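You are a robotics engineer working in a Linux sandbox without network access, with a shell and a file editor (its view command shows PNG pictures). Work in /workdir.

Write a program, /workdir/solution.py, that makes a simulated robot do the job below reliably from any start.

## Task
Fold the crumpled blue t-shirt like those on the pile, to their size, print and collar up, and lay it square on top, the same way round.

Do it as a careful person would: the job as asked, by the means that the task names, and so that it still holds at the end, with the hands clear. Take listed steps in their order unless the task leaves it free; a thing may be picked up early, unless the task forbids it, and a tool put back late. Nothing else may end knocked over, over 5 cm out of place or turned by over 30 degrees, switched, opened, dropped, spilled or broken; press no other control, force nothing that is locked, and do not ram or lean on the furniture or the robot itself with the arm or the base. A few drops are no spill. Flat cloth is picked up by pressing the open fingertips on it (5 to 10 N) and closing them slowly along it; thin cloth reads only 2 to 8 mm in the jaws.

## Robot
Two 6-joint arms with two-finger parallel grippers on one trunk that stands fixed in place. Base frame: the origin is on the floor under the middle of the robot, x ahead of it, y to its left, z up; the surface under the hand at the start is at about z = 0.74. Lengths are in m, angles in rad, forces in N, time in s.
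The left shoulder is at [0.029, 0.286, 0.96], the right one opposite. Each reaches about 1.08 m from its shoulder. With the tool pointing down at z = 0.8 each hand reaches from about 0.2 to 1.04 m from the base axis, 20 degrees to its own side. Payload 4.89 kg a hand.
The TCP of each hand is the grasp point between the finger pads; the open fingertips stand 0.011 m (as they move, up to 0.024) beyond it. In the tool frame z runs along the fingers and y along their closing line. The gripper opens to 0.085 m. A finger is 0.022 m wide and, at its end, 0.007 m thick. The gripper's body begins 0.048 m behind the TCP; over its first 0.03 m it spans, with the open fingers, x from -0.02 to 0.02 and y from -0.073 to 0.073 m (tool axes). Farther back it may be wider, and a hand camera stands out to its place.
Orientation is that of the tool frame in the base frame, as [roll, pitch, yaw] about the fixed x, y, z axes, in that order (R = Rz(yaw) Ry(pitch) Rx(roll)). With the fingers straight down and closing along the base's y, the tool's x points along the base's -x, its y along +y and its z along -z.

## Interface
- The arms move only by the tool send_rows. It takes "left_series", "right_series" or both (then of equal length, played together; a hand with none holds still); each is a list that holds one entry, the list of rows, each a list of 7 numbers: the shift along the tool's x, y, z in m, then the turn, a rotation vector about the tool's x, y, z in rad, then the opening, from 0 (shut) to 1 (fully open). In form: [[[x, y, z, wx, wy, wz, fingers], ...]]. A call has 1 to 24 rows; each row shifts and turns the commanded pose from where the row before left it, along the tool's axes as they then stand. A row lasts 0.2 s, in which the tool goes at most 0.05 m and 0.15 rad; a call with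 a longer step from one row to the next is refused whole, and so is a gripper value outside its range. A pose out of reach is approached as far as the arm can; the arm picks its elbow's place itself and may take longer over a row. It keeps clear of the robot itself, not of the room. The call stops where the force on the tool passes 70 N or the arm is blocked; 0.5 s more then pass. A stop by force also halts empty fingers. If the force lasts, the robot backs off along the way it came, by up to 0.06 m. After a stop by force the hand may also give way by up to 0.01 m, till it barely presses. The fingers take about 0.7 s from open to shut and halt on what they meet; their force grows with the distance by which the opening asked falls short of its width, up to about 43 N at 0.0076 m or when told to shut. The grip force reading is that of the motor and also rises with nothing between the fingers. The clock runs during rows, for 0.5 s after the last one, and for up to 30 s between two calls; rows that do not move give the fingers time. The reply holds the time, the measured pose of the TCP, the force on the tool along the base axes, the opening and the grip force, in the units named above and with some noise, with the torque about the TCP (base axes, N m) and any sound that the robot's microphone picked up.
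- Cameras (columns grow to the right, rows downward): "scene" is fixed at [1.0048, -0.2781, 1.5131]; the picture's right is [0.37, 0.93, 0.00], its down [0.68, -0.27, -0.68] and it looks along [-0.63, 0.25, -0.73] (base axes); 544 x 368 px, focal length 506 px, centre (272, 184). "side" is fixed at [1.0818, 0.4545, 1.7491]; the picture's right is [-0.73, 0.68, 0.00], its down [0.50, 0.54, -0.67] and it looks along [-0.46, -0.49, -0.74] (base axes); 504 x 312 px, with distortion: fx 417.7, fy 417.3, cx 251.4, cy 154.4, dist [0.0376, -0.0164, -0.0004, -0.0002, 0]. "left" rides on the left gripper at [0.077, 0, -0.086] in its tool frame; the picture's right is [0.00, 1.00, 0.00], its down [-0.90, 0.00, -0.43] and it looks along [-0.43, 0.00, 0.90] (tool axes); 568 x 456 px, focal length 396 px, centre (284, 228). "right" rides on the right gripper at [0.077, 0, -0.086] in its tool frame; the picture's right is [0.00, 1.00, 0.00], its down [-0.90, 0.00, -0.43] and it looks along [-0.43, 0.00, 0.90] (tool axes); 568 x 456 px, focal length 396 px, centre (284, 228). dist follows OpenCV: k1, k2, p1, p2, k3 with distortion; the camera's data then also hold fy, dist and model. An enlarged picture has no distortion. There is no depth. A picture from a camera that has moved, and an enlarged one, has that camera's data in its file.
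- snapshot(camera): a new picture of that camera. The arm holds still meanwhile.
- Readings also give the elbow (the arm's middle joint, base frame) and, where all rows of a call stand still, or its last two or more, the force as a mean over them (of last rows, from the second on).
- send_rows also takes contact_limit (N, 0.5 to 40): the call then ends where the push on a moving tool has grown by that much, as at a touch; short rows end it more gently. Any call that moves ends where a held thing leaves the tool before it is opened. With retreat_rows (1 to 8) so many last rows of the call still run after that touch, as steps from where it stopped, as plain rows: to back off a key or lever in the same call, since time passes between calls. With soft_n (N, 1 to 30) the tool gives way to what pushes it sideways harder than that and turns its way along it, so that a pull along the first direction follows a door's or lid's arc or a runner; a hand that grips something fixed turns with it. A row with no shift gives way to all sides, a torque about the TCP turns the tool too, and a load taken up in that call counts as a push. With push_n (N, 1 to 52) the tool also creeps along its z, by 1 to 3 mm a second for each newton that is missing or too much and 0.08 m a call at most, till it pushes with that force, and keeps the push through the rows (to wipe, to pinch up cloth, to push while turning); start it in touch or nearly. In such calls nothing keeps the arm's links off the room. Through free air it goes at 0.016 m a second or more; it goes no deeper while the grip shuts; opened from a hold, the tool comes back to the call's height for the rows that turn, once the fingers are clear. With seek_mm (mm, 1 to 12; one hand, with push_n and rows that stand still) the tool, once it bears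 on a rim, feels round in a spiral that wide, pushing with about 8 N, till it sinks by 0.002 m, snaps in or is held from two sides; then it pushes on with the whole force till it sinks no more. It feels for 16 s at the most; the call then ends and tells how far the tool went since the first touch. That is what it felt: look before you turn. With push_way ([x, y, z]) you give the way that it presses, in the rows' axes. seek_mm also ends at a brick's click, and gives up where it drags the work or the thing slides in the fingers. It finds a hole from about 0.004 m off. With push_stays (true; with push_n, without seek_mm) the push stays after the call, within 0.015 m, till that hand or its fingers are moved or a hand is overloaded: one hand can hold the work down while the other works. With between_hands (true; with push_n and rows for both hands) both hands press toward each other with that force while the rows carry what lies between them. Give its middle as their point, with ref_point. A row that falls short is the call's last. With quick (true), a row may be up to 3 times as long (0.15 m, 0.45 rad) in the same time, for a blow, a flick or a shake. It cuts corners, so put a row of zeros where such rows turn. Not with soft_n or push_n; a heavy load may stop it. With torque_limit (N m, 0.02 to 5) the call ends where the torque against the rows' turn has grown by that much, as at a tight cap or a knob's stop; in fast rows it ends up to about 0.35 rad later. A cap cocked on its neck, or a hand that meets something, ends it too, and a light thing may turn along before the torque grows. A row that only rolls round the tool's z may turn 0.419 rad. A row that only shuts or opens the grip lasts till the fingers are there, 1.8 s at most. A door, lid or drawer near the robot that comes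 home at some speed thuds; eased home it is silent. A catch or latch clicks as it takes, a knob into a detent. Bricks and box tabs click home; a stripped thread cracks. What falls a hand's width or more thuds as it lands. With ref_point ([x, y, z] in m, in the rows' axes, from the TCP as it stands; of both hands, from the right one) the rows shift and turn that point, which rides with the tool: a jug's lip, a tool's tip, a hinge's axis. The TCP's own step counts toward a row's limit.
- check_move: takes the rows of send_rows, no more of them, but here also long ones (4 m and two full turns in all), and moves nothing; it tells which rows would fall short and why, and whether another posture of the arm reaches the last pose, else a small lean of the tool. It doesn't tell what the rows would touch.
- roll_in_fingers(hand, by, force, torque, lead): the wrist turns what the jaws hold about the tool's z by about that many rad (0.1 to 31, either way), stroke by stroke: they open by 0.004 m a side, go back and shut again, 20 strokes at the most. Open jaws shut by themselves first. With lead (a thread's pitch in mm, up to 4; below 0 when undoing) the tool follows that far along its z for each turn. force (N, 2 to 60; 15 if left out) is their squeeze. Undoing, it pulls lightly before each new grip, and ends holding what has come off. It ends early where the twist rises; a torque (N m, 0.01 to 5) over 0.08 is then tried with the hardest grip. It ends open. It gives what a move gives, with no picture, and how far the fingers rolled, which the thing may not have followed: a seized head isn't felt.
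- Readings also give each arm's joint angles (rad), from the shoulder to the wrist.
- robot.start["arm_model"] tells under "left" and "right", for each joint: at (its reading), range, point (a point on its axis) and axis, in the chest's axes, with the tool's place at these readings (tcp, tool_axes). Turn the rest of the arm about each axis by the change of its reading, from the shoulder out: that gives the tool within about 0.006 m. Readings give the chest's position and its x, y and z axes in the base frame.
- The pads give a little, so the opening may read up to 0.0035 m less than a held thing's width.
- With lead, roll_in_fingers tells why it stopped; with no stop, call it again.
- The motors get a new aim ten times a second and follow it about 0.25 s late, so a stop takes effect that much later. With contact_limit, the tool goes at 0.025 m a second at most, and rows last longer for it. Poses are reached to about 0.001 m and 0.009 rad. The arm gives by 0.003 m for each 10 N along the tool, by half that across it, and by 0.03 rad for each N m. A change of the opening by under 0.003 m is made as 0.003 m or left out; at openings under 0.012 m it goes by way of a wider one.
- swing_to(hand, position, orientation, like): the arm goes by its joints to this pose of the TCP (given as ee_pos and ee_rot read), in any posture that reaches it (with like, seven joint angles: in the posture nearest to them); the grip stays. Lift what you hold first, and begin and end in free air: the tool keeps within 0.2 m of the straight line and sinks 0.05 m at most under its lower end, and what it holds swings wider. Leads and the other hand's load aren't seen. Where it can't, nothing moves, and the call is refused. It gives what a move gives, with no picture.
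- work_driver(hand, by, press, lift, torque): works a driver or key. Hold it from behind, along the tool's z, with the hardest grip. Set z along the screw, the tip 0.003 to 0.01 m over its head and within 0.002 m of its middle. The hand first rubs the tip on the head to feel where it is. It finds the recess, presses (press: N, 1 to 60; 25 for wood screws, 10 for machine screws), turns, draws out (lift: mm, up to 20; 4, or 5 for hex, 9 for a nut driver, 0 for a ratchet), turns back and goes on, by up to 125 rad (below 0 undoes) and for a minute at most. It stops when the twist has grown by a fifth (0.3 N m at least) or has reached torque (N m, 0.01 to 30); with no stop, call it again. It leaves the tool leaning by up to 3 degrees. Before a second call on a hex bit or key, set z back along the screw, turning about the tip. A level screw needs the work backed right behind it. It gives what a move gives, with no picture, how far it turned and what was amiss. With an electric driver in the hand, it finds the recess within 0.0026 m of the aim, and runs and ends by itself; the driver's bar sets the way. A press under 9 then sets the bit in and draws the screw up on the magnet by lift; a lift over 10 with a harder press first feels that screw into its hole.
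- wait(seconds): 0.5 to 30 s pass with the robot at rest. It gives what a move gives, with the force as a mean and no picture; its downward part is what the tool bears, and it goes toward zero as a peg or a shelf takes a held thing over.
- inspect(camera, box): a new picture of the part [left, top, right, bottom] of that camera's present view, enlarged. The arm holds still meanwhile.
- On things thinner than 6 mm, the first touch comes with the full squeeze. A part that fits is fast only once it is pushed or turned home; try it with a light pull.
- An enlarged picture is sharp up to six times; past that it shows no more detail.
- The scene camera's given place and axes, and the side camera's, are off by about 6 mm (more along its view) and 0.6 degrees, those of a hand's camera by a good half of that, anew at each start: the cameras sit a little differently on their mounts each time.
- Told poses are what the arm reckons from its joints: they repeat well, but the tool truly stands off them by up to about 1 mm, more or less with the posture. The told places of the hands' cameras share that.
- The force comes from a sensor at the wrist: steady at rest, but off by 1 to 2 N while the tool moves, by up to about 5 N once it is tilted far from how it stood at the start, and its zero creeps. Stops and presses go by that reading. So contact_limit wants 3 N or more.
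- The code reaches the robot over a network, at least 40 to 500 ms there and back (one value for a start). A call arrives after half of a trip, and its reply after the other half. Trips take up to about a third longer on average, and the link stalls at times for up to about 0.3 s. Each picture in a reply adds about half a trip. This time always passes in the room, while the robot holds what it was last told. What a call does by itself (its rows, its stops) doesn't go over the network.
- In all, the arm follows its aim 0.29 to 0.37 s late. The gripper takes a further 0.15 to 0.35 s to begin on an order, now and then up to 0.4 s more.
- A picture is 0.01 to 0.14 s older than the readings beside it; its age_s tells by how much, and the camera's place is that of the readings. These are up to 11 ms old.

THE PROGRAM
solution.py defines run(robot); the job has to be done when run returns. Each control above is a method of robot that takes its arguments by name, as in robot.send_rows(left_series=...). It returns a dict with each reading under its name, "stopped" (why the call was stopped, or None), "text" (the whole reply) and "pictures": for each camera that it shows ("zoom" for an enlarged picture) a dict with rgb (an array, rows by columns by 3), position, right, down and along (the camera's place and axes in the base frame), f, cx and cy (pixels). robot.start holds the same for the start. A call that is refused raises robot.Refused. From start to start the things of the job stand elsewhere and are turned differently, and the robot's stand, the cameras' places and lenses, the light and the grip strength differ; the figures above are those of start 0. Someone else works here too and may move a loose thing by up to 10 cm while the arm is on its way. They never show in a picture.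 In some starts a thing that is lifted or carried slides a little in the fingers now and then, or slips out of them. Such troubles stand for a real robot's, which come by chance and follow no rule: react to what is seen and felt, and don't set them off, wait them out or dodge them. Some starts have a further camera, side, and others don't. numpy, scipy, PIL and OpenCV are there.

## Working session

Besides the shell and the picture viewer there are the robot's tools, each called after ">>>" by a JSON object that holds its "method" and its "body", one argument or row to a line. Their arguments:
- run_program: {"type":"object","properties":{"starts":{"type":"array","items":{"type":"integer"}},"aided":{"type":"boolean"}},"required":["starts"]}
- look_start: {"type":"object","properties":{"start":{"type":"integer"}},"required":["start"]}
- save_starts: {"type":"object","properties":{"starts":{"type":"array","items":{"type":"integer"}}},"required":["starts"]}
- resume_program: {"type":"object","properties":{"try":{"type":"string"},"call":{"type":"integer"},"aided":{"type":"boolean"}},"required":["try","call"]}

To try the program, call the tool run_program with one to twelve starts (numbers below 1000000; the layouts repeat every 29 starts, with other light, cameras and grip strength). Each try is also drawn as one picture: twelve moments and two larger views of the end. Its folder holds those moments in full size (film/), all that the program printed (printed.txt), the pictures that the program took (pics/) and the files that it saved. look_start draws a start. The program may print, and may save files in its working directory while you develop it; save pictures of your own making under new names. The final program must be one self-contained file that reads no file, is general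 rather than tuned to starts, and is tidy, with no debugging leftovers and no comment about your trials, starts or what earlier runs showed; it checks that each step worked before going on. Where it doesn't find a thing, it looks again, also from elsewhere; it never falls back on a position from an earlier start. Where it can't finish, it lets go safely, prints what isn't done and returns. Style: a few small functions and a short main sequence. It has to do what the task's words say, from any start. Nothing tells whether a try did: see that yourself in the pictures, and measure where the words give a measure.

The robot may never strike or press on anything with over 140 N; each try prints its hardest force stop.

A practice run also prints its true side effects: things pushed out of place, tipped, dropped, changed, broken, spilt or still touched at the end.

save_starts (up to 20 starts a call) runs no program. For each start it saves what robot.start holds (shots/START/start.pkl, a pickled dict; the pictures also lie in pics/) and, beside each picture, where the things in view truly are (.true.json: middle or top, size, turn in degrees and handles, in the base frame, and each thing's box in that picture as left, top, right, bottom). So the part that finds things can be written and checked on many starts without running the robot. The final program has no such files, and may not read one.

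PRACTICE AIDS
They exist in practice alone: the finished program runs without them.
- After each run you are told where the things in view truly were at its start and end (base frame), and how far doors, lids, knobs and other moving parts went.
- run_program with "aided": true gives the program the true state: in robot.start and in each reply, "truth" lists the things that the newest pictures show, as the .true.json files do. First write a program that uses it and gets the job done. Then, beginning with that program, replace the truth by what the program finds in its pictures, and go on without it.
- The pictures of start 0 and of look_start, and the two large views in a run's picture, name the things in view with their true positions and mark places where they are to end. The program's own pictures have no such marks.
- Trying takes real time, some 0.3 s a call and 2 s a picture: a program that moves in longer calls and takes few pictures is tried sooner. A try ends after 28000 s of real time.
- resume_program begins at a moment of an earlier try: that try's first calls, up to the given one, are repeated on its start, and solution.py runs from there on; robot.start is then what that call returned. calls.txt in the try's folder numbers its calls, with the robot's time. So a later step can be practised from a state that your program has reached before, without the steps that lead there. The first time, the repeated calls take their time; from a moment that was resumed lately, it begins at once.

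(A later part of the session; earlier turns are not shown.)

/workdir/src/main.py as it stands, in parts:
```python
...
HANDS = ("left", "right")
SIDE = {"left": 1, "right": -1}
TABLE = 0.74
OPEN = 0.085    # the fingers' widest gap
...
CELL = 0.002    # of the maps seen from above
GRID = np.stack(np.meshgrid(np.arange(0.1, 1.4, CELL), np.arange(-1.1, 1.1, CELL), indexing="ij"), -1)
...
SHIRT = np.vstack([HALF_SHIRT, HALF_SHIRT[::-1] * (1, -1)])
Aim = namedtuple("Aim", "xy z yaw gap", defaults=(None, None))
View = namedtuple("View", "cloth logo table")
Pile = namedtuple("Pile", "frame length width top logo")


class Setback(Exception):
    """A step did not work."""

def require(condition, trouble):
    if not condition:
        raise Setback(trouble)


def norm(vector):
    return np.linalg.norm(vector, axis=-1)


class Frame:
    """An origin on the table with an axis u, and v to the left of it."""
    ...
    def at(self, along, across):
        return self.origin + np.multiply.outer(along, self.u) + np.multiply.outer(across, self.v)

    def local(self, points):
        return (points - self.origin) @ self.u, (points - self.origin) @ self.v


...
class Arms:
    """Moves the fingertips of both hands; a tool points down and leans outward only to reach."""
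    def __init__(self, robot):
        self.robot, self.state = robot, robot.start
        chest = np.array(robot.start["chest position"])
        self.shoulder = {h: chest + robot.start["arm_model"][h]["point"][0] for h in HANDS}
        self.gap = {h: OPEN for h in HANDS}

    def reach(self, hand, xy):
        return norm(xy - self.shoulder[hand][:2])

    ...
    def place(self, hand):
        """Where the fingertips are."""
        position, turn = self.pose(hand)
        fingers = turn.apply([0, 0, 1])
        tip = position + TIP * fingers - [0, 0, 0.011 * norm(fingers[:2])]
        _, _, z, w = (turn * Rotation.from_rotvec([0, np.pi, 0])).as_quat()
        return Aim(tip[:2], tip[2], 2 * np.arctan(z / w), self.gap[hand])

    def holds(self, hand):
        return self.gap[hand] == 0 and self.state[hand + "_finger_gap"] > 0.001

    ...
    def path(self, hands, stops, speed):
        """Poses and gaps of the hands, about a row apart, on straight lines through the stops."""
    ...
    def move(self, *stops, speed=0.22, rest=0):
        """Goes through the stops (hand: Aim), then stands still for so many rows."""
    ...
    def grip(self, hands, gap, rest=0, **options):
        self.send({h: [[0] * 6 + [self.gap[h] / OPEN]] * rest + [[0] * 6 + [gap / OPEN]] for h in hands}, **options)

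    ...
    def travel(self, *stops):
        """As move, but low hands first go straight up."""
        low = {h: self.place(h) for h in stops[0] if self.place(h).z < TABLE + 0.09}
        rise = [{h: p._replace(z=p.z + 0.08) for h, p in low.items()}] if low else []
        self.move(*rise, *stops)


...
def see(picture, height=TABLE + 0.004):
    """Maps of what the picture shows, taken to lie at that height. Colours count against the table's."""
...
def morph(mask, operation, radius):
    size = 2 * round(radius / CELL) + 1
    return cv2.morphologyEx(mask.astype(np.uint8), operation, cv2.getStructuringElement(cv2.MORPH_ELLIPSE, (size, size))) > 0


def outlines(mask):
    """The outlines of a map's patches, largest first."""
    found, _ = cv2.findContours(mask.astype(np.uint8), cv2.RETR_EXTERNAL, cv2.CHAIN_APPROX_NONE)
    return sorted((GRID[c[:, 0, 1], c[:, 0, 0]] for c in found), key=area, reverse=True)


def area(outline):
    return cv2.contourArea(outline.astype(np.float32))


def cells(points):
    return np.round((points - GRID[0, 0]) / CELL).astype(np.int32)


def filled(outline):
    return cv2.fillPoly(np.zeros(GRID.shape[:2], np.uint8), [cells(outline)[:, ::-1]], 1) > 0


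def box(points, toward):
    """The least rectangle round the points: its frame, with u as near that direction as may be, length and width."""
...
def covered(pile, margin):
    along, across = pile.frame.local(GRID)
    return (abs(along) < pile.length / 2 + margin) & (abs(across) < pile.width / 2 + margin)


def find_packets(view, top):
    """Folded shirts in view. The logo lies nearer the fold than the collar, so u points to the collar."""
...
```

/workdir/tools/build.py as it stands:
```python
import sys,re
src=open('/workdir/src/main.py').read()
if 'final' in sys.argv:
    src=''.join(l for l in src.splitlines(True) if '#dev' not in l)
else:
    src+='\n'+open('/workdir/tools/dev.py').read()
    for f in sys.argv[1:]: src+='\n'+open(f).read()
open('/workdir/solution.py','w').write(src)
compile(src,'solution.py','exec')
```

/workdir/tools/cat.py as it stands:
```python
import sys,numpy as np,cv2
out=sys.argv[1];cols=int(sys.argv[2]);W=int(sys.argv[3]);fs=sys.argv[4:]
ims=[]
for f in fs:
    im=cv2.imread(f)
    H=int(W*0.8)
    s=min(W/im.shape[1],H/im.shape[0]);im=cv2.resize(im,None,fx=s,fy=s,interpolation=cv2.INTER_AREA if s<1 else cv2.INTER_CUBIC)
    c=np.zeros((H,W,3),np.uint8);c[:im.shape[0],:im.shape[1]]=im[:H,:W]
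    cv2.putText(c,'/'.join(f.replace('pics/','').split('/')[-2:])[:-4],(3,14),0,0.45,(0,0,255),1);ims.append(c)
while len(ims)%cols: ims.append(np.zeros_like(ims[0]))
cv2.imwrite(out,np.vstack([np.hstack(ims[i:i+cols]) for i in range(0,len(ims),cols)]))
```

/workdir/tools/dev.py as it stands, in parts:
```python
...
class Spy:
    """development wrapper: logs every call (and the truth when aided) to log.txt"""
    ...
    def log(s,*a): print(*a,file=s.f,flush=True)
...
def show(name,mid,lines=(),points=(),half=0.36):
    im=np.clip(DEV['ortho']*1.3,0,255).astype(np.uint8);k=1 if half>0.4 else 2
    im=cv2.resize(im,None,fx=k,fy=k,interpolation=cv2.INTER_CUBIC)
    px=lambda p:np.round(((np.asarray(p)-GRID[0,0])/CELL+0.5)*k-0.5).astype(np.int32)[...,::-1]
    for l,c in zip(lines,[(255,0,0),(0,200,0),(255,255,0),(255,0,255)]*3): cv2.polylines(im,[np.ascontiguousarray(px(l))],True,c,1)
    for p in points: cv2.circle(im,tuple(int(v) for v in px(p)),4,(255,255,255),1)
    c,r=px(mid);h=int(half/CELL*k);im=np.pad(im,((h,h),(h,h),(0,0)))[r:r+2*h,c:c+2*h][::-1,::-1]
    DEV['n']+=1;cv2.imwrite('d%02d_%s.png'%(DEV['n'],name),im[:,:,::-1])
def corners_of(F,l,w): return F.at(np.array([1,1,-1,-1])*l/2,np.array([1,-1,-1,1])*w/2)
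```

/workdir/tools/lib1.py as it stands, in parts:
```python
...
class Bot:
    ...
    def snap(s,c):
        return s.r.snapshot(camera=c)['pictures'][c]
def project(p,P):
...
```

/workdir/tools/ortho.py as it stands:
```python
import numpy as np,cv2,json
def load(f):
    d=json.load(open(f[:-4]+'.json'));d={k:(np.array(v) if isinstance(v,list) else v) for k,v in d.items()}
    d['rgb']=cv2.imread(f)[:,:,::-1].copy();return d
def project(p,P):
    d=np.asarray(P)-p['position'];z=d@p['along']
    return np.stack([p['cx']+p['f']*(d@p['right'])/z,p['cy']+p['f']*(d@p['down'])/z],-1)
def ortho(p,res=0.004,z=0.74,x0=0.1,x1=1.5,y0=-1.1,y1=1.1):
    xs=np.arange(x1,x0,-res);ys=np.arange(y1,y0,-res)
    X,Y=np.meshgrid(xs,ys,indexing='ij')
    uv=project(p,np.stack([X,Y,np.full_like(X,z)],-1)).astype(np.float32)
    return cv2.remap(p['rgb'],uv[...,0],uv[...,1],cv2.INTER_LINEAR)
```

```bash
cd /workdir; cat >> src/main.py <<'E'


def picture_of(arms, hand, xy, z=1.27, yaw=0.0):
    """A picture of that spot from above, with the other hand out of the way."""
    back = (0.36 * (z + 0.11 - TABLE) - 0.077) * np.array([np.cos(yaw), np.sin(yaw)])
    stop = {hand: Aim(xy - back, z, yaw, OPEN)}
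    for other in HANDS:
        if other != hand and not arms.holds(other):
            stop[other] = Aim(np.array([0.45, SIDE[other] * max(0.3, SIDE[other] * xy[1] + 0.38)]), 1.05)
    arms.travel(stop)
    return arms.robot.snapshot(camera=hand)["pictures"][hand]


def nearer(arms, xy):
    return min(HANDS, key=lambda hand: arms.reach(hand, xy))


def measure_pile(arms, pile):
    """Two pictures from above give the pile's height, then its outline at that height."""
    hand = nearer(arms, pile.frame.origin)
    pictures, logos = [], []
    for across in (0.06, -0.06):
        pictures.append(picture_of(arms, hand, pile.frame.at(0, across), 1.12, pile.frame.yaw))
        found = packet_near(pictures[-1], pile)
        logos.append(found.logo)
    slopes = [(p["position"][:2] - logo) / (p["position"][2] - pile.top) for p, logo in zip(pictures, logos)]
    parallax = slopes[0] - slopes[1]
    pile = pile._replace(top=pile.top + (logos[1] - logos[0]) @ parallax / (parallax @ parallax))
    a, b = (packet_near(picture, pile) for picture in pictures)
    pile = Pile(Frame((a.frame.origin + b.frame.origin) / 2, a.frame.u + b.frame.u),
                (a.length + b.length) / 2, (a.width + b.width) / 2, pile.top, (a.logo + b.logo) / 2)
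    note('pile', pile.frame.origin, np.degrees(pile.frame.yaw), pile.length, pile.width, pile.top, pile.frame.local(pile.logo))  #dev
    show('pile', pile.frame.origin, [corners_of(*pile[:3])], half=0.2)  #dev
    return pile


def packet_near(picture, pile):
    found = [p for p in find_packets(see(picture, pile.top), pile.top) if norm(p.frame.origin - pile.frame.origin) < 0.16]
    require(found, "the pile is not where it was")
    return found[0]


def survey(arms):
    """Finds the table, the pile and the loose shirt, and plans where to work."""
    table, cloth, piles = (np.zeros(GRID.shape[:2], bool),) * 2 + ([],)
    for x, y in ((0.42, 0.3), (0.3, 0.25), (0.55, 0.2), (0.45, 0.45)):
        arms.travel({h: Aim(np.array([x, SIDE[h] * y]), 1.34, 0.0, OPEN) for h in HANDS})
        for hand in HANDS:
            picture = arms.robot.snapshot(camera=hand)["pictures"][hand]
            view = see(picture)
            for patch in outlines(view.table)[:1]:
                table = table | filled(patch)
            cloth = cloth | view.cloth
            piles += find_packets(see(picture, TABLE + 0.04), TABLE + 0.04)
        if piles:
            top = filled(cv2.convexHull(GRID[table].astype(np.float32))[:, 0])
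            pile = max(piles, key=lambda p: min(p.length, p.width))
            loose = outlines(cloth & top & ~covered(pile, 0.05))
            if loose and area(loose[0]) > 0.01:
                pile = measure_pile(arms, pile)
                return Desk(top, pile, plan_site(arms, top, pile)), loose[0].mean(0)
    raise Setback("the shirt and the pile were not both found")


def plan_site(arms, top, pile):
    """Where the flat shirt lies clear of the pile and the table's edge, with the least stretch of the arms."""
    room = cv2.distanceTransform(np.pad(top & ~covered(pile, 0.02), 1).astype(np.uint8), cv2.DIST_L2, 5)[1:-1, 1:-1] * CELL
    edges = box(GRID[top], np.array([1, 0]))[0]
    spots = GRID[200:-150:5, 150:-150:5].reshape(-1, 2)
    outline = cells(spots[:, None] + edges.at(*SHIRT.T) - edges.origin).clip(0, np.array(room.shape) - 1)
    spots = spots[room[outline[..., 0], outline[..., 1]].min(1) > 0.025]
    require(len(spots), "there is no room to spread the shirt")
    strain = [arms.reach(h, spots + edges.at(along, SIDE[h] * across) - edges.origin)
              for h in HANDS for along, across in ((0.21, 0.085), (-0.11, -0.24))]
    site = Frame(spots[np.argmin(np.max(strain, 0))], edges.u)
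    note('site', site.origin, np.degrees(site.yaw), np.max(strain, 0).min())  #dev
    return site


def find_shirt(arms, desk, xy=None):
    """The outline of the shirt near that spot, and whether its print shows."""
    xy = desk.site.origin if xy is None else xy
    for _ in range(3):
        view = see(picture_of(arms, nearer(arms, xy), xy, yaw=desk.site.yaw))
        patches = outlines(view.cloth & desk.top & ~covered(desk.pile, 0.012))
        require(patches and area(patches[0]) > 0.01, "the shirt is not in view")
        middle = (patches[0].min(0) + patches[0].max(0)) / 2
        if norm(middle - xy) < 0.15:
            break
        xy = middle
    return patches[0], (view.logo & filled(patches[0])).sum() * CELL ** 2 > 0.002


def corner(outline, direction, inset=0.02):
    """A point that far inside the outline's farthest point in that direction."""
    tip = outline[np.argmax(outline @ direction)]
    inward = GRID[filled(outline) & (norm(GRID - tip) < 0.05)].mean(0) - tip
    return tip + inset * inward / norm(inward)


# ---------------------------------------------------------------- handling cloth

def pinch(arms, picks, gap=0.04, yaw=None, floor=TABLE):
    """Presses the open fingertips on the cloth (hand: point) and shuts them along it."""
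    arms.travel({h: Aim(xy, floor + 0.07, yaw, gap) for h, xy in picks.items()},
                {h: Aim(xy, floor + 0.008, yaw) for h, xy in picks.items()})
    arms.grip(picks, 0, rest=3, push_n=7)
    if not all(arms.holds(h) for h in picks):
        arms.grip(picks, gap)
        raise Missed("the fingers missed the cloth")


def retried(step):
    """After a miss, the step begins again with a fresh look."""
    def again(*args):
        for _ in range(2):
            try:
                return step(*args)
            except Missed as miss:
                print(miss)
        return step(*args)
    return again


def abreast(site, along, span, z):
    return {h: Aim(site.at(along, SIDE[h] * span / 2), z) for h in HANDS}


def stretch(arms, site, along, z, span, step):
    """Lifts the cloth and parts the hands till it is taut between them; gives that span."""
    arms.travel(abreast(site, along, span, z))
    slack = np.inf
    while True:
        arms.move(abreast(site, along, span, z), rest=2)
        pull = np.subtract(arms.state["right_mean force"], arms.state["left_mean force"])[:2] @ site.v
        slack = min(slack, pull)
        note('stretch', span, pull)  #dev
        if pull > slack + 2.5:
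            return span
        span += step
        require(span < 0.65, "the shirt does not come taut")


def lay(arms, site, start, end, span, hang):
    """Brushes the hanging cloth down on the table between those places along the site, and lets go."""
    way = np.sign(end - start)
    arms.move(abreast(site, start, span, TABLE + hang + 0.03),
              abreast(site, start + 0.05 * way, span, TABLE + hang - 0.05),
              abreast(site, end - 0.08 * way, span, TABLE + 0.06),
              abreast(site, end, span - 0.008, TABLE + 0.015))
    arms.grip(HANDS, 0.04)


def fold_over(arms, moves, height):
    """Carries the pinched points (hand: from, to) over in half circles, and lets go."""
    stops = [{h: Aim((a + b) / 2 + (a - b) / 2 * np.cos(np.pi * share),
                     TABLE + height * share + 0.42 * norm(a - b) * np.sin(np.pi * share))
              for h, (a, b) in moves.items()} for share in np.linspace(0, 1, 9)[1:]]
    arms.move(*stops, speed=0.16)
    arms.grip(moves, 0.03)


# ---------------------------------------------------------------- spreading

@retried
def pick_tip(arms, desk, xy, toward):
    """Pinches the heap's most outstanding tip, or its farthest in that direction; gives the hand."""
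    outline, _ = find_shirt(arms, desk, xy)
    outward = outline - GRID[filled(outline)].mean(0)
    if toward is None:
        toward = outward[np.argmax(norm(outward) - covered(desk.pile, 0.05)[tuple(cells(outline).T)])]
    tip = corner(outline, toward, 0.015)
    show('heap', outline.mean(0), [outline], [tip])  #dev
    hand = "left" if arms.reach("left", tip) < 0.95 else "right"
    pinch(arms, {hand: tip})
    return hand


def trail(arms, site, hand):
    """Lets the shirt hang from the hand, then draws it out so that its lowest corner lies on the table."""
    foot = site.at(-0.08, -SIDE[hand] * 0.1)
    arms.move({hand: arms.place(hand)._replace(z=max(arms.place(hand).z, TABLE + 0.25))},
              {hand: Aim(foot, TABLE + 0.6)}, rest=2)
    arms.move({hand: Aim(foot + 0.03 * SIDE[hand] * site.v, TABLE + 0.53)},
              {hand: Aim(site.at(-0.03, SIDE[hand] * 0.25), TABLE + 0.3)})
    return foot


@retried
def pick_tail(arms, desk, hand, foot):
    """Pinches the end of the trail with that hand; gives its distance from the other hand."""
    held = arms.place(OTHER[hand])
    view = see(picture_of(arms, hand, foot + 0.05 * SIDE[hand] * desk.site.v, 1.12))
    patches = outlines(view.cloth & desk.top & ~covered(desk.pile, 0.012) & (norm(GRID - foot) < 0.35))
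    require(patches, "the shirt's lowest corner is not in view")
    tip = corner(patches[0], foot - held.xy, 0.018)
    show('tail', foot, [patches[0]], [tip])  #dev
    pinch(arms, {hand: tip})
    return np.hypot(norm(tip - held.xy), held.z - TABLE)


def lay_diagonal(arms, desk, hand):
    """The lowest corner of a shirt hung by a corner is the opposite one: a cuff and a hem corner."""
    for _ in range(3):
        foot = trail(arms, desk.site, hand)
        span = pick_tail(arms, desk, OTHER[hand], foot)
        span = stretch(arms, desk.site, 0.05, TABLE + 0.36, span - 0.02, 0.024)
        if span > 0.5:
            return lay(arms, desk.site, 0.15, -0.18, span - 0.02, 0.33)
        arms.move(abreast(desk.site, 0.05, 0.25, TABLE + 0.3))
        arms.grip([hand], 0.04)
        arms.move({hand: Aim(desk.site.at(-0.1, SIDE[hand] * 0.4), TABLE + 0.3)})
        hand = OTHER[hand]
    raise Setback("no two opposite corners were found")


@retried
def lay_by_sleeves(arms, desk):
    """The triangle's peak is one cuff, and the end of its base farther from the peak is the other."""
    site = desk.site
    outline, _ = find_shirt(arms, desk, site.at(-0.03, 0))
    ends = [corner(outline, side * site.v - 0.5 * site.u, 0.018) for side in (1, -1)]
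    peak = corner(outline, site.u, 0.018)
    cuffs = sorted([peak, max(ends, key=lambda end: norm(end - peak))], key=lambda p: -p @ site.v)
    show('triangle', site.origin, [outline], cuffs)  #dev
    note('cuffs', norm(cuffs[0] - cuffs[1]), (peak - np.mean(ends, 0)) @ site.u)  #dev
    require(norm(cuffs[0] - cuffs[1]) > 0.33, "the second sleeve does not show")
    pinch(arms, dict(zip(HANDS, cuffs)))
    span = stretch(arms, site, 0.1, TABLE + 0.4, 0.41, 0.024)
    lay(arms, site, 0.22, -0.19, span - 0.02, 0.36)


@retried
def lay_by_hem(arms, desk):
    site = desk.site
    outline, _ = find_shirt(arms, desk)
    hem = {h: corner(outline, site.u + 0.8 * SIDE[h] * site.v, 0.022) for h in HANDS}
    show('hem', site.origin, [outline], hem.values())  #dev
    note('hem', norm(hem["left"] - hem["right"]))  #dev
    require(0.24 < norm(hem["left"] - hem["right"]) < 0.36, "the hem does not show")
    pinch(arms, hem)
    span = stretch(arms, site, -0.15, TABLE + 0.5, 0.295, 0.012)
    lay(arms, site, max(-0.33, 0.28 - site.origin[0]), 0.2, span - 0.01, 0.45)


def flat_frame(outline, site):
    """The middle of the flat shirt with u toward its hem, from the body's two sides and its ends."""
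    body = outline[site.local(outline)[0] > site.local(outline)[0].max() - 0.24]
    frame = box(body, site.u)[0]
    lines = [edge_line(outline, frame, side, -0.1, 0.08) for side in (1, -1)]
    frame = Frame((lines[0].origin + lines[1].origin) / 2, lines[0].u + lines[1].u)
    along, across = frame.local(outline)
    hem = np.median(along[(abs(across) < 0.12) & (along > 0)])
    note('flat', norm(lines[0].origin - lines[1].origin), hem - along.min(), np.degrees(lines[0].yaw), np.degrees(lines[1].yaw))  #dev
    return Frame(frame.at(hem - 0.23, 0), frame.u)


def edge_line(outline, frame, side, start, end):
    """The straight line through that side of the outline between two places along the frame."""
    along, across = frame.local(outline)
    edge = (along > start) & (along < end) & (side * across > 0)
    require(edge.sum() > 20, "the shirt has no straight side")
    slope, offset = np.polyfit(along[edge], across[edge], 1)
    return Frame(frame.at(0, offset), frame.u + slope * frame.v)


def misfit(outline, frame):
    """Areas: of the body that the outline lacks, and of the outline beyond a flat shirt's."""
    cloth, shirt = filled(outline), filled(frame.at(*SHIRT.T))
    body = morph(shirt, cv2.MORPH_ERODE, 0.012) & (abs(frame.local(GRID)[1]) < 0.155)
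    return (body & ~cloth).sum() * CELL ** 2, (cloth & ~morph(shirt, cv2.MORPH_DILATE, 0.03)).sum() * CELL ** 2


def spread(arms, desk, xy):
    """Lays the shirt flat and face down, with its collar toward the robot; gives its outline."""
    toward = None
    for _ in range(2):
        lay_diagonal(arms, desk, pick_tip(arms, desk, xy, toward))
        lay_by_sleeves(arms, desk)
        for _ in range(3):
            lay_by_hem(arms, desk)
            outline, face_up = find_shirt(arms, desk)
            frame = flat_frame(outline, desk.site)
            lacking, beyond = misfit(outline, frame)
            note('misfit', lacking * 1e4, beyond * 1e4, face_up)  #dev
            show('flat', desk.site.origin, [outline, frame.at(*SHIRT.T)])  #dev
            if face_up:
                break
            if lacking < 0.001 and beyond < 0.001:
                return outline, frame
        require(face_up, "the shirt does not lie flat")
        xy, toward = None, -desk.site.v
    raise Setback("the shirt keeps landing face up")


# ---------------------------------------------------------------- folding

def fold_side(arms, outline, crease, side):
    """Turns the side of the shirt and its sleeve in over the crease."""
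    out = side * crease.v
    picks = [corner(outline, crease.u + 0.8 * out, 0.022), corner(outline, out - 0.3 * crease.u, 0.018)]
    hands = min(HANDS, HANDS[::-1], key=lambda pair: max(map(arms.reach, pair, picks)))
    moves = {h: (xy, xy - 2 * ((xy - crease.origin) @ out - 0.005) * out) for h, xy in zip(hands, picks)}
    show('side', outline.mean(0), [outline, crease.at(np.array([-0.3, 0.3]), np.zeros(2))], [p for m in moves.values() for p in m])  #dev
    pinch(arms, dict(zip(hands, picks)), 0.035)
    fold_over(arms, moves, 0.016)


def fold_sides(arms, desk, outline, frame):
    width = desk.pile.width + 0.004
    fold_side(arms, outline, Frame(frame.at(0, -width / 2), frame.u), -1)
    outline, _ = find_shirt(arms, desk, frame.origin)
    edge = edge_line(outline, frame, -1, -0.17, 0.19)
    note('edge', frame.local(edge.origin), np.degrees(edge.yaw - frame.yaw))  #dev
    fold_side(arms, outline, Frame(edge.at(0, width), edge.u), 1)


@retried
def fold_in_half(arms, desk):
    """Lays the hem on the collar."""
    outline, _ = find_shirt(arms, desk)
    strip, length, width = box(outline, desk.site.u)
    note('strip', length, width, area(outline) / length / width)  #dev
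    moves = {h: (strip.at(length / 2 - 0.02, SIDE[h] * (width / 2 - 0.024)),
                 strip.at(0.025 - length / 2, SIDE[h] * (width / 2 - 0.024))) for h in HANDS}
    show('strip', strip.origin, [corners_of(strip, length, width)], [p for m in moves.values() for p in m])  #dev
    pinch(arms, {h: m[0] for h, m in moves.items()}, 0.03)
    fold_over(arms, moves, 0.025)
    return strip.at(-length / 4, 0)


@retried
def stack(arms, desk, xy):
    """Lifts the packet by its fold and brushes it down on the pile, which turns it face up."""
    pile = measure_pile(arms, desk.pile)
    hand = nearer(arms, pile.frame.origin)
    view = see(picture_of(arms, hand, xy, 1.12), TABLE + 0.012)
    patches = outlines(view.cloth & desk.top & ~covered(pile, 0.012))
    require(patches, "the folded shirt is not in view")
    packet, length, width = box(patches[0], desk.site.u)
    note('packet', length, width, area(patches[0]) / length / width)  #dev
    fold = packet.at(length / 2 - 0.005, 0)
    show('packet', packet.origin, [corners_of(packet, length, width)], [fold], half=0.2)  #dev
    turn = -SIDE[hand] * np.pi / 2
    pinch(arms, {hand: fold}, 0.06, packet.yaw + turn)
    yaw = pile.frame.yaw + turn
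    arms.move({hand: Aim(fold - 0.05 * packet.u, TABLE + 0.13, packet.yaw + turn)},
              {hand: Aim(fold - 0.14 * packet.u, pile.top + length + 0.03, packet.yaw + turn)},
              {hand: Aim(pile.frame.at(0.14, 0), pile.top + length + 0.03, yaw)}, speed=0.16, rest=2)
    arms.move(*({hand: Aim(pile.frame.at(along, 0), pile.top + height, yaw)} for along, height in
                ((0.12, length - 0.01), (0.03, length - 0.07), (-0.07, 0.08), (0.013 - pile.length / 2, 0.02))), speed=0.12)
    arms.grip([hand], 0.045)
    view = see(picture_of(arms, hand, pile.frame.origin, 1.12, pile.frame.yaw), pile.top + 0.015)
    show('final', pile.frame.origin, [corners_of(*pile[:3])], [pile.logo], half=0.2)  #dev


def let_go(arms):
    """Puts down whatever the hands hold."""
    holding = [h for h in HANDS if arms.holds(h)]
    if holding:
        arms.move({h: arms.place(h)._replace(z=min(arms.place(h).z, TABLE + 0.12)) for h in holding})
    arms.grip(HANDS, 0.04)


def run(robot):
    robot = Spy(robot)  #dev
    arms = Arms(robot)
    try:
        desk, xy = survey(arms)
        fold_sides(arms, desk, *spread(arms, desk, xy))
        stack(arms, desk, fold_in_half(arms, desk))
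    except Setback as setback:
        print("not done:", setback)
        note('SETBACK', str(setback))  #dev
        let_go(arms)
E
python - <<'E'
s=open('/workdir/src/main.py').read()
s=s.replace('''SIDE = {"left": 1, "right": -1}
''','''OTHER = {"left": "right", "right": "left"}
SIDE = {"left": 1, "right": -1}
''').replace('''top logo")
''','''top logo")
Desk = namedtuple("Desk", "top pile site")
''').replace('''def require(''','''class Missed(Setback):
    """The fingers shut on nothing."""


def require(''')
open('/workdir/src/main.py','w').write(s)
E
python tools/build.py
cat > tools/t3.py <<'E'
import sys,glob,pickle,time;sys.path.insert(0,'tools')
from ortho import load
exec(open('src/main.py').read());exec(open('tools/dev.py').read())
note=lambda *a:print(*[np.round(x,3) if not isinstance(x,str) else x for x in a]); show=lambda *a,**k:None
T=pickle.load(open('tools/tables.pkl','rb'))
class R: start=pickle.load(open('shots/0/start.pkl','rb'))
arms=Arms(R)
for s in range(29):
    t=T[s];pile=Pile(Frame(t['pile'],np.array([np.cos(t['yaw']),np.sin(t['yaw'])])),0.235,0.21,0.78,None)
    print(s,end=' ');plan_site(arms,filled(t['box']),pile)
o=outlines(see(load('runs/008_start16/pics/060_left.png')).cloth)[0]
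F=flat_frame(o,Frame((0.6,0.1),np.array([1.,0])));print(F.origin,F.yaw,misfit(o,F),corner(o,np.array([1,.8])))
E
python tools/t3.py
```

```text
0 site [0.67 0.1 ] 0.0 0.928
1 site [0.76 0.16] 0.646 1.038
2 site [0.5  0.08] -0.0 0.81
3 site [ 0.61 -0.16] -0.0 0.931
4 site [0.67 0.  ] -0.0 0.886
5 site [0.72 0.12] 0.409 0.983
6 site [0.76 0.  ] 0.0 0.97
7 site [0.67 0.03] -0.0 0.898
8 site [0.76 0.1 ] -0.0 1.009
9 site [0.71 0.  ] -0.407 0.924
10 site [0.61 0.09] -0.0 0.871
11 site [0.67 0.09] 0.409 0.925
12 site [0.56 0.09] -0.0 0.845
13 site [0.56 0.02] 0.57 0.796
14 site [ 0.7  -0.11] -0.0 0.96
15 site [0.57 0.16] -0.0 0.912
16 site [0.5  0.03] -0.0 0.765
17 site [0.5 0. ] -0.0 0.738
18 site [0.66 0.14] -0.0 0.939
19 site [0.57 0.  ] -0.0 0.794
20 site [0.67 0.14] -0.0 0.948
21 site [0.52 0.07] -0.0 0.81
22 site [ 0.66 -0.06] 45.0 1.004
23 site [0.71 0.  ] -0.0 0.923
24 site [0.56 0.05] 0.327 0.809
25 site [0.5  0.02] -0.0 0.756
26 site [0.76 0.03] -0.0 0.981
27 site [0.61 0.  ] -0.0 0.831
28 site [0.57 0.17] 0.325 0.92
flat 0.338 0.466 -2.018 -0.469
[0.62623656 0.1103242 ] -0.02170275221121691 (np.float64(0.00019999999999999998), np.float64(0.0)) [0.83836789 0.25936561]
```

```bash
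cd /workdir; python - <<'E'
s=open('/workdir/src/main.py').read()
s=s.replace('''    spots = GRID[200:-150:5, 150:-150:5].reshape(-1, 2)
    outline = cells(spots[:, None] + edges.at(*SHIRT.T) - edges.origin).clip(0, np.array(room.shape) - 1)
    spots = spots[room[outline[..., 0], outline[..., 1]].min(1) > 0.025]
''','''    spots = GRID[230:-150:5, 150:-150:5].reshape(-1, 2)
    shirt = edges.at(*np.vstack([SHIRT, SHIRT / 2, SHIRT * (1, 0)]).T) - edges.origin
    under = cells(spots[:, None] + shirt).clip(0, np.array(room.shape) - 1)
    spots = spots[room[under[..., 0], under[..., 1]].min(1) > 0.025]
''')
open('/workdir/src/main.py','w').write(s)
E
python tools/t3.py | sed -n '4p;15p;23p'; python tools/build.py
```

```text
3 site [0.61 0.18] -0.0 0.948
14 site [0.66 0.26] -0.0 1.042
22 site [0.87 0.2 ] 45.0 1.241
```

>>> {"method": "run_program", "body": {
  "starts": [16,0,26,15,27,24],
  "aided": true
}}

```text
start 16: the program ran to its end; ended at 240 s after 109 calls; force stops 0; side effects: none; picture: runs/018_start16/film.png
truly, at the start (base frame, m): blue t-shirt middle [0.464, -0.023, 0.766], its own corners (two of the hem, then the upper outer ends) [[0.415, -0.056, 0.746], [0.431, -0.005, 0.742], [0.48, -0.054, 0.741], [0.434, 0.12, 0.747]], the middle of its top edge [0.496, 0.023, 0.742], 20% lying open; folded blue t-shirt middle [0.53, -0.34, 0.771], turned -92.0 degrees; folded blue t-shirt middle [0.527, -0.351, 0.75], turned -95.0 degrees
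truly, at the end (base frame, m): blue t-shirt middle [0.546, -0.341, 0.804], its own corners (two of the hem, then the upper outer ends) [[0.644, -0.3, 0.783], [0.624, -0.399, 0.792], [0.652, -0.401, 0.785], [0.644, -0.233, 0.781]], the middle of its top edge [0.595, -0.361, 0.789], 25% lying open; folded blue t-shirt middle [0.53, -0.34, 0.771], turned -92.0 degrees; folded blue t-shirt middle [0.527, -0.351, 0.75], turned -95.0 degrees

start 0: the program ran to its end; ended at 125 s after 56 calls; force stops 0; side effects: none; picture: runs/018_start0/film.png
truly, at the start (base frame, m): blue t-shirt middle [0.599, -0.056, 0.766], its own corners (two of the hem, then the upper outer ends) [[0.547, -0.086, 0.746], [0.567, -0.036, 0.742], [0.613, -0.088, 0.741], [0.579, 0.088, 0.747]], the middle of its top edge [0.634, -0.013, 0.742], 20% lying open; folded blue t-shirt middle [0.606, -0.32, 0.771], turned -93.0 degrees; folded blue t-shirt middle [0.603, -0.331, 0.75], turned -96.0 degrees
truly, at the end (base frame, m): blue t-shirt middle [0.631, 0.116, 0.746], its own corners (two of the hem, then the upper outer ends) [[0.88, 0.224, 0.744], [0.863, 0.001, 0.75], [0.497, 0.085, 0.755], [0.491, 0.313, 0.749]], the middle of its top edge [0.417, 0.09, 0.742], 67% lying open
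not done: the left hand fell short

start 26: the program crashed; ended at 25 s after 13 calls; force stops 0; side effects: visitor tee is still touched; picture: runs/018_start26/film.png
truly, at the start (base frame, m): blue t-shirt middle [0.778, -0.068, 0.766], its own corners (two of the hem, then the upper outer ends) [[0.719, -0.074, 0.746], [0.758, -0.037, 0.742], [0.777, -0.103, 0.741], [0.82, 0.072, 0.747]], the middle of its top edge [0.828, -0.043, 0.742], 20% lying open; folded blue t-shirt middle [0.728, -0.422, 0.771], turned -107.0 degrees; folded blue t-shirt middle [0.724, -0.43, 0.75], turned -110.0 degrees
truly, at the end (base frame, m): blue t-shirt middle [0.728, -0.042, 0.932], its own corners (two of the hem, then the upper outer ends) [[0.747, 0.003, 0.841], [0.757, -0.021, 0.742], [0.798, -0.074, 0.741], [0.721, -0.037, 1.239]], the middle of its top edge [0.744, 0.038, 0.978], 14% lying open
not done: the left hand fell short
Traceback (most recent call last):
  File "solution.py", line 606, in run
    fold_sides(arms, desk, *spread(arms, desk, xy))
                            ~~~~~~^^^^^^^^^^^^^^^^
  File "solution.py", line 514, in spread
    lay_diagonal(arms, desk, pick_tip(arms, desk, xy, toward))
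    ~~~~~~~~~~~~^^^^^^^^^^^^^^^^^^^^^^^^^^^^^^^^^^^^^^^^^^^^^^
  File "solution.py", line 441, in lay_diagonal
    foot = trail(arms, desk.site, hand)
  File "solution.py", line 418, in trail
    arms.move({hand: arms.place(hand)._replace(z=max(arms.place(hand).z, TABLE + 0.25))},
    ~~~~~~~~~^^^^^^^^^^^^^^^^^^^^^^^^^^^^^^^^^^^^^^^^^^^^^^^^^^^^^^^^^^^^^^^^^^^^^^^^^^^^
  File "solution.py", line 128, in move
    require(norm(self.pose(h)[0] - part[-1][h][1]) < 0.025, f"the {h} hand fell short")
    ~~~~~~~^^^^^^^^^^^^^^^^^^^^^^^^^^^^^^^^^^^^^^^^^^^^^^^^^^^^^^^^^^^^^^^^^^^^^^^^^^^^
  File "solution.py", line 38, in require
    raise Setback(trouble)
<run_path>.Setback: the left hand fell short

During handling of the above exception, another exception occurred:

Traceback (most recent call last):
  File "solution.py", line 611, in run
    let_go(arms)
    ~~~~~~^^^^^^
  File "solution.py", line 597, in let_go
    arms.move({h: arms.place(h)._replace(z=min(arms.place(h).z, TABLE + 0.12)) for h in holding})
    ~~~~~~~~~^^^^^^^^^^^^^^^^^^^^^^^^^^^^^^^^^^^^^^^^^^^^^^^^^^^^^^^^^^^^^^^^^^^^^^^^^^^^^^^^^^^^
  File "solution.py", line 128, in move
    require(norm(self.pose(h)[0] - part[-1][h][1]) < 0.025, f"the {h} hand fell short")
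    ~~~~~~~^^^^^^^^^^^^^^^^^^^^^^^^^^^^^^^^^^^^^^^^^^^^^^^^^^^^^^^^^^^^^^^^^^^^^^^^^^^^
  File "solution.py", line 38, in require
    raise Setback(trouble)
<run_path>.Setback: the left hand fell short

start 15: the program ran to its end; ended at 75 s after 36 calls; force stops 0; side effects: none; picture: runs/018_start15/film.png
truly, at the start (base frame, m): blue t-shirt middle [0.556, 0.119, 0.766], its own corners (two of the hem, then the upper outer ends) [[0.5, 0.098, 0.746], [0.529, 0.144, 0.742], [0.564, 0.085, 0.741], [0.562, 0.265, 0.747]], the middle of its top edge [0.598, 0.155, 0.742], 21% lying open; folded blue t-shirt middle [0.557, -0.24, 0.771], turned -117.0 degrees; folded blue t-shirt middle [0.551, -0.242, 0.75], turned -120.0 degrees
truly, at the end (base frame, m): blue t-shirt middle [0.485, 0.226, 0.749], its own corners (two of the hem, then the upper outer ends) [[0.326, 0.096, 0.752], [0.515, -0.058, 0.744], [0.625, 0.27, 0.746], [0.373, 0.413, 0.767]], the middle of its top edge [0.517, 0.269, 0.742], 62% lying open; folded blue t-shirt middle [0.557, -0.24, 0.771], turned -117.0 degrees; folded blue t-shirt middle [0.551, -0.242, 0.75], turned -120.0 degrees
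not done: the hem does not show

start 27: the program ran to its end; ended at 215 s after 76 calls; force stops 0; side effects: none; picture: runs/018_start27/film.png
truly, at the start (base frame, m): blue t-shirt middle [0.561, -0.326, 0.766], its own corners (two of the hem, then the upper outer ends) [[0.502, -0.331, 0.746], [0.541, -0.295, 0.742], [0.56, -0.361, 0.741], [0.604, -0.186, 0.747]], the middle of its top edge [0.611, -0.302, 0.742], 20% lying open; folded blue t-shirt middle [0.685, -0.603, 0.771], turned -70.0 degrees; folded blue t-shirt middle [0.688, -0.606, 0.75], turned -73.0 degrees
truly, at the end (base frame, m): blue t-shirt middle [0.7, -0.599, 0.803], its own corners (two of the hem, then the upper outer ends) [[0.763, -0.469, 0.776], [0.785, -0.578, 0.789], [0.711, -0.591, 0.801], [0.799, -0.504, 0.787]], the middle of its top edge [0.763, -0.581, 0.8], 24% lying open; folded blue t-shirt middle [0.685, -0.603, 0.771], turned -70.0 degrees; folded blue t-shirt middle [0.688, -0.606, 0.75], turned -73.0 degrees

start 24: the program ran to its end; ended at 127 s after 55 calls; force stops 0; side effects: none; picture: runs/018_start24/film.png
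truly, at the start (base frame, m): blue t-shirt middle [0.534, -0.08, 0.766], its own corners (two of the hem, then the upper outer ends) [[0.483, -0.111, 0.746], [0.502, -0.061, 0.742], [0.548, -0.112, 0.741], [0.511, 0.064, 0.747]], the middle of its top edge [0.568, -0.036, 0.742], 20% lying open; folded blue t-shirt middle [0.6, -0.321, 0.771], turned -92.0 degrees; folded blue t-shirt middle [0.598, -0.331, 0.75], turned -94.0 degrees
truly, at the end (base frame, m): blue t-shirt middle [0.628, 0.079, 0.758], its own corners (two of the hem, then the upper outer ends) [[0.657, -0.088, 0.742], [0.604, -0.052, 0.764], [0.68, 0.031, 0.741], [0.573, 0.207, 0.741]], the middle of its top edge [0.685, 0.214, 0.746], 30% lying open; folded blue t-shirt middle [0.6, -0.321, 0.771], turned -92.0 degrees; folded blue t-shirt middle [0.598, -0.331, 0.75], turned -94.0 degrees
not done: no two opposite corners were found
```

```bash
cd /workdir; cat > tools/nt.py <<'E'
import sys,glob,re
for d in sorted(glob.glob('runs/'+sys.argv[1]+'*')):
    print('==',d);last='';st=[]
    for l in open(d+'/log.txt'):
        if l.startswith('#'):
            last=l.split()[0]+' '+l.split()[1]
            if 'STOP' in l: print('  ',l[:250].strip())
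        elif l.startswith('>> stretch'): st.append('%s:%s'%tuple(l.split()[2:4]))
        elif l.startswith('>>') or ('note' in l and ('short' in l or 'reach' in l or 'sound' in l or 'heard' in l)):
            if st: print('     stretch',' '.join(st[-5:]),'n=%d'%len(st));st=[]
            print('  ',last,l.strip().replace(', ',',')[:300])
    if st: print('     stretch',' '.join(st[-5:]),'n=%d'%len(st))
E
python tools/nt.py 018; python tools/cat.py view/a.png 6 300 runs/018_start16/d*.png runs/018_start27/d*.png
```

```text
== runs/018_start0
   #7 t=None >> pile [0.599,-0.322] -2.786 0.237 0.207 0.769 [-0.034,0.009]
   #7 t=None >> site [0.66,0.09] -0.0 0.915
     stretch 0.439:-0.15 0.463:0.14 0.487:1.36 0.511:1.41 0.535:4.67 n=5
   #27 t=None >> cuffs 0.496 0.324
     stretch 0.41:-0.28 0.434:-0.77 0.458:0.06 0.482:0.73 0.506:3.21 n=5
   #39 t=None >> hem 0.29
     stretch 0.295:5.24 0.307:10.26 n=2
   #48 t=None >> flat 0.342 0.478 -0.366 0.057
   #48 t=None >> misfit 0.0 0.0 False
   #54 t=None >> edge [-0.0,-0.084] -4.231
   #55 t=123.3 note left hand out of reach,approached as far as the arm can: row 15 (row 15: the arm would meet the other arm; short by 0.006 m and 0.0 rad)
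   #55 t=123.3 >> SETBACK the left hand fell short
== runs/018_start15
   #7 t=None >> pile [0.545,-0.238] -28.301 0.235 0.208 0.776 [-0.034,0.007]
   #7 t=None >> site [0.56,0.17] 0.0 0.917
     stretch 0.43:0.75 0.454:0.95 0.478:1.33 0.502:3.67 n=4
   #26 t=None >> cuffs 0.354 0.235
     stretch 0.41:20.38 0.434:35.1 n=2
   #35 t=None >> hem 0.362
   #35 t=None >> SETBACK the hem does not show
== runs/018_start16
   #7 t=None >> pile [0.52,-0.34] -1.95 0.236 0.204 0.777 [-0.034,0.009]
   #7 t=None >> site [0.56,0.07] -0.0 0.828
     stretch 0.449:1.02 0.473:1.85 0.497:1.53 0.521:2.35 0.545:4.23 n=16
   #58 t=None >> cuffs 0.489 0.292
     stretch 0.41:0.48 0.434:1.87 0.458:1.38 0.482:2.24 0.506:5.24 n=5
   #70 t=None >> hem 0.297
     stretch 0.295:3.55 0.307:7.83 n=2
   #79 t=None >> flat 0.341 0.482 0.339 -0.435
   #79 t=None >> misfit 0.0 0.0 False
   #85 t=None >> edge [0.0,-0.091] -1.852
   #91 t=None >> strip 0.495 0.204 0.89
   #99 t=None >> pile [0.522,-0.34] -1.59 0.238 0.205 0.776 [-0.035,0.009]
   #101 t=None >> packet 0.246 0.222 0.836
== runs/018_start24
   #7 t=None >> pile [0.587,-0.323] -1.101 0.237 0.205 0.786 [-0.034,0.008]
   #7 t=None >> site [0.56,0.08] 0.0 0.837
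     stretch 0.396:0.71 0.42:1.16 0.444:1.3 0.468:1.65 0.492:4.1 n=12
   #53 t=123.4 >> SETBACK no two opposite corners were found
== runs/018_start26
   #7 t=None >> pile [0.724,-0.422] -19.145 0.236 0.209 0.768 [-0.034,0.006]
   #7 t=None >> site [0.76,0.03] 0.455 0.982
   #12 t=23.4 note left hand out of reach,approached as far as the arm can: row 13 (row 13: the arm would meet the other arm; short by 0.025 m and 0.052 rad)
   #12 t=23.4 >> SETBACK the left hand fell short
   #13 t=24.5 note left hand out of reach,approached as far as the arm can: row 1 (row 1: the arm would meet the other arm; short by 0.038 m and 0.087 rad)
== runs/018_start27
   #7 t=None >> pile [0.679,-0.605] 18.435 0.234 0.209 0.777 [-0.034,0.006]
   #7 t=None >> site [0.61,0.0] -0.0 0.831
     stretch 0.434:0.53 0.458:1.36 0.482:2.65 0.506:4.69 n=4
   #26 t=None >> cuffs 0.457 0.247
     stretch 0.41:0.5 0.434:1.28 0.458:2.83 0.482:7.09 n=4
   #37 t=None >> hem 0.295
     stretch 0.295:5.39 0.307:10.23 n=2
   #46 t=None >> flat 0.334 0.472 -0.465 -0.208
   #46 t=None >> misfit 1.48 0.0 False
   #52 t=None >> edge [-0.0,-0.092] -1.1
   #58 t=None >> strip 0.476 0.219 0.898
   #66 t=None >> pile [0.68,-0.606] 18.63 0.235 0.208 0.775 [-0.034,0.006]
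   #68 t=None >> packet 0.214 0.262 0.847
```

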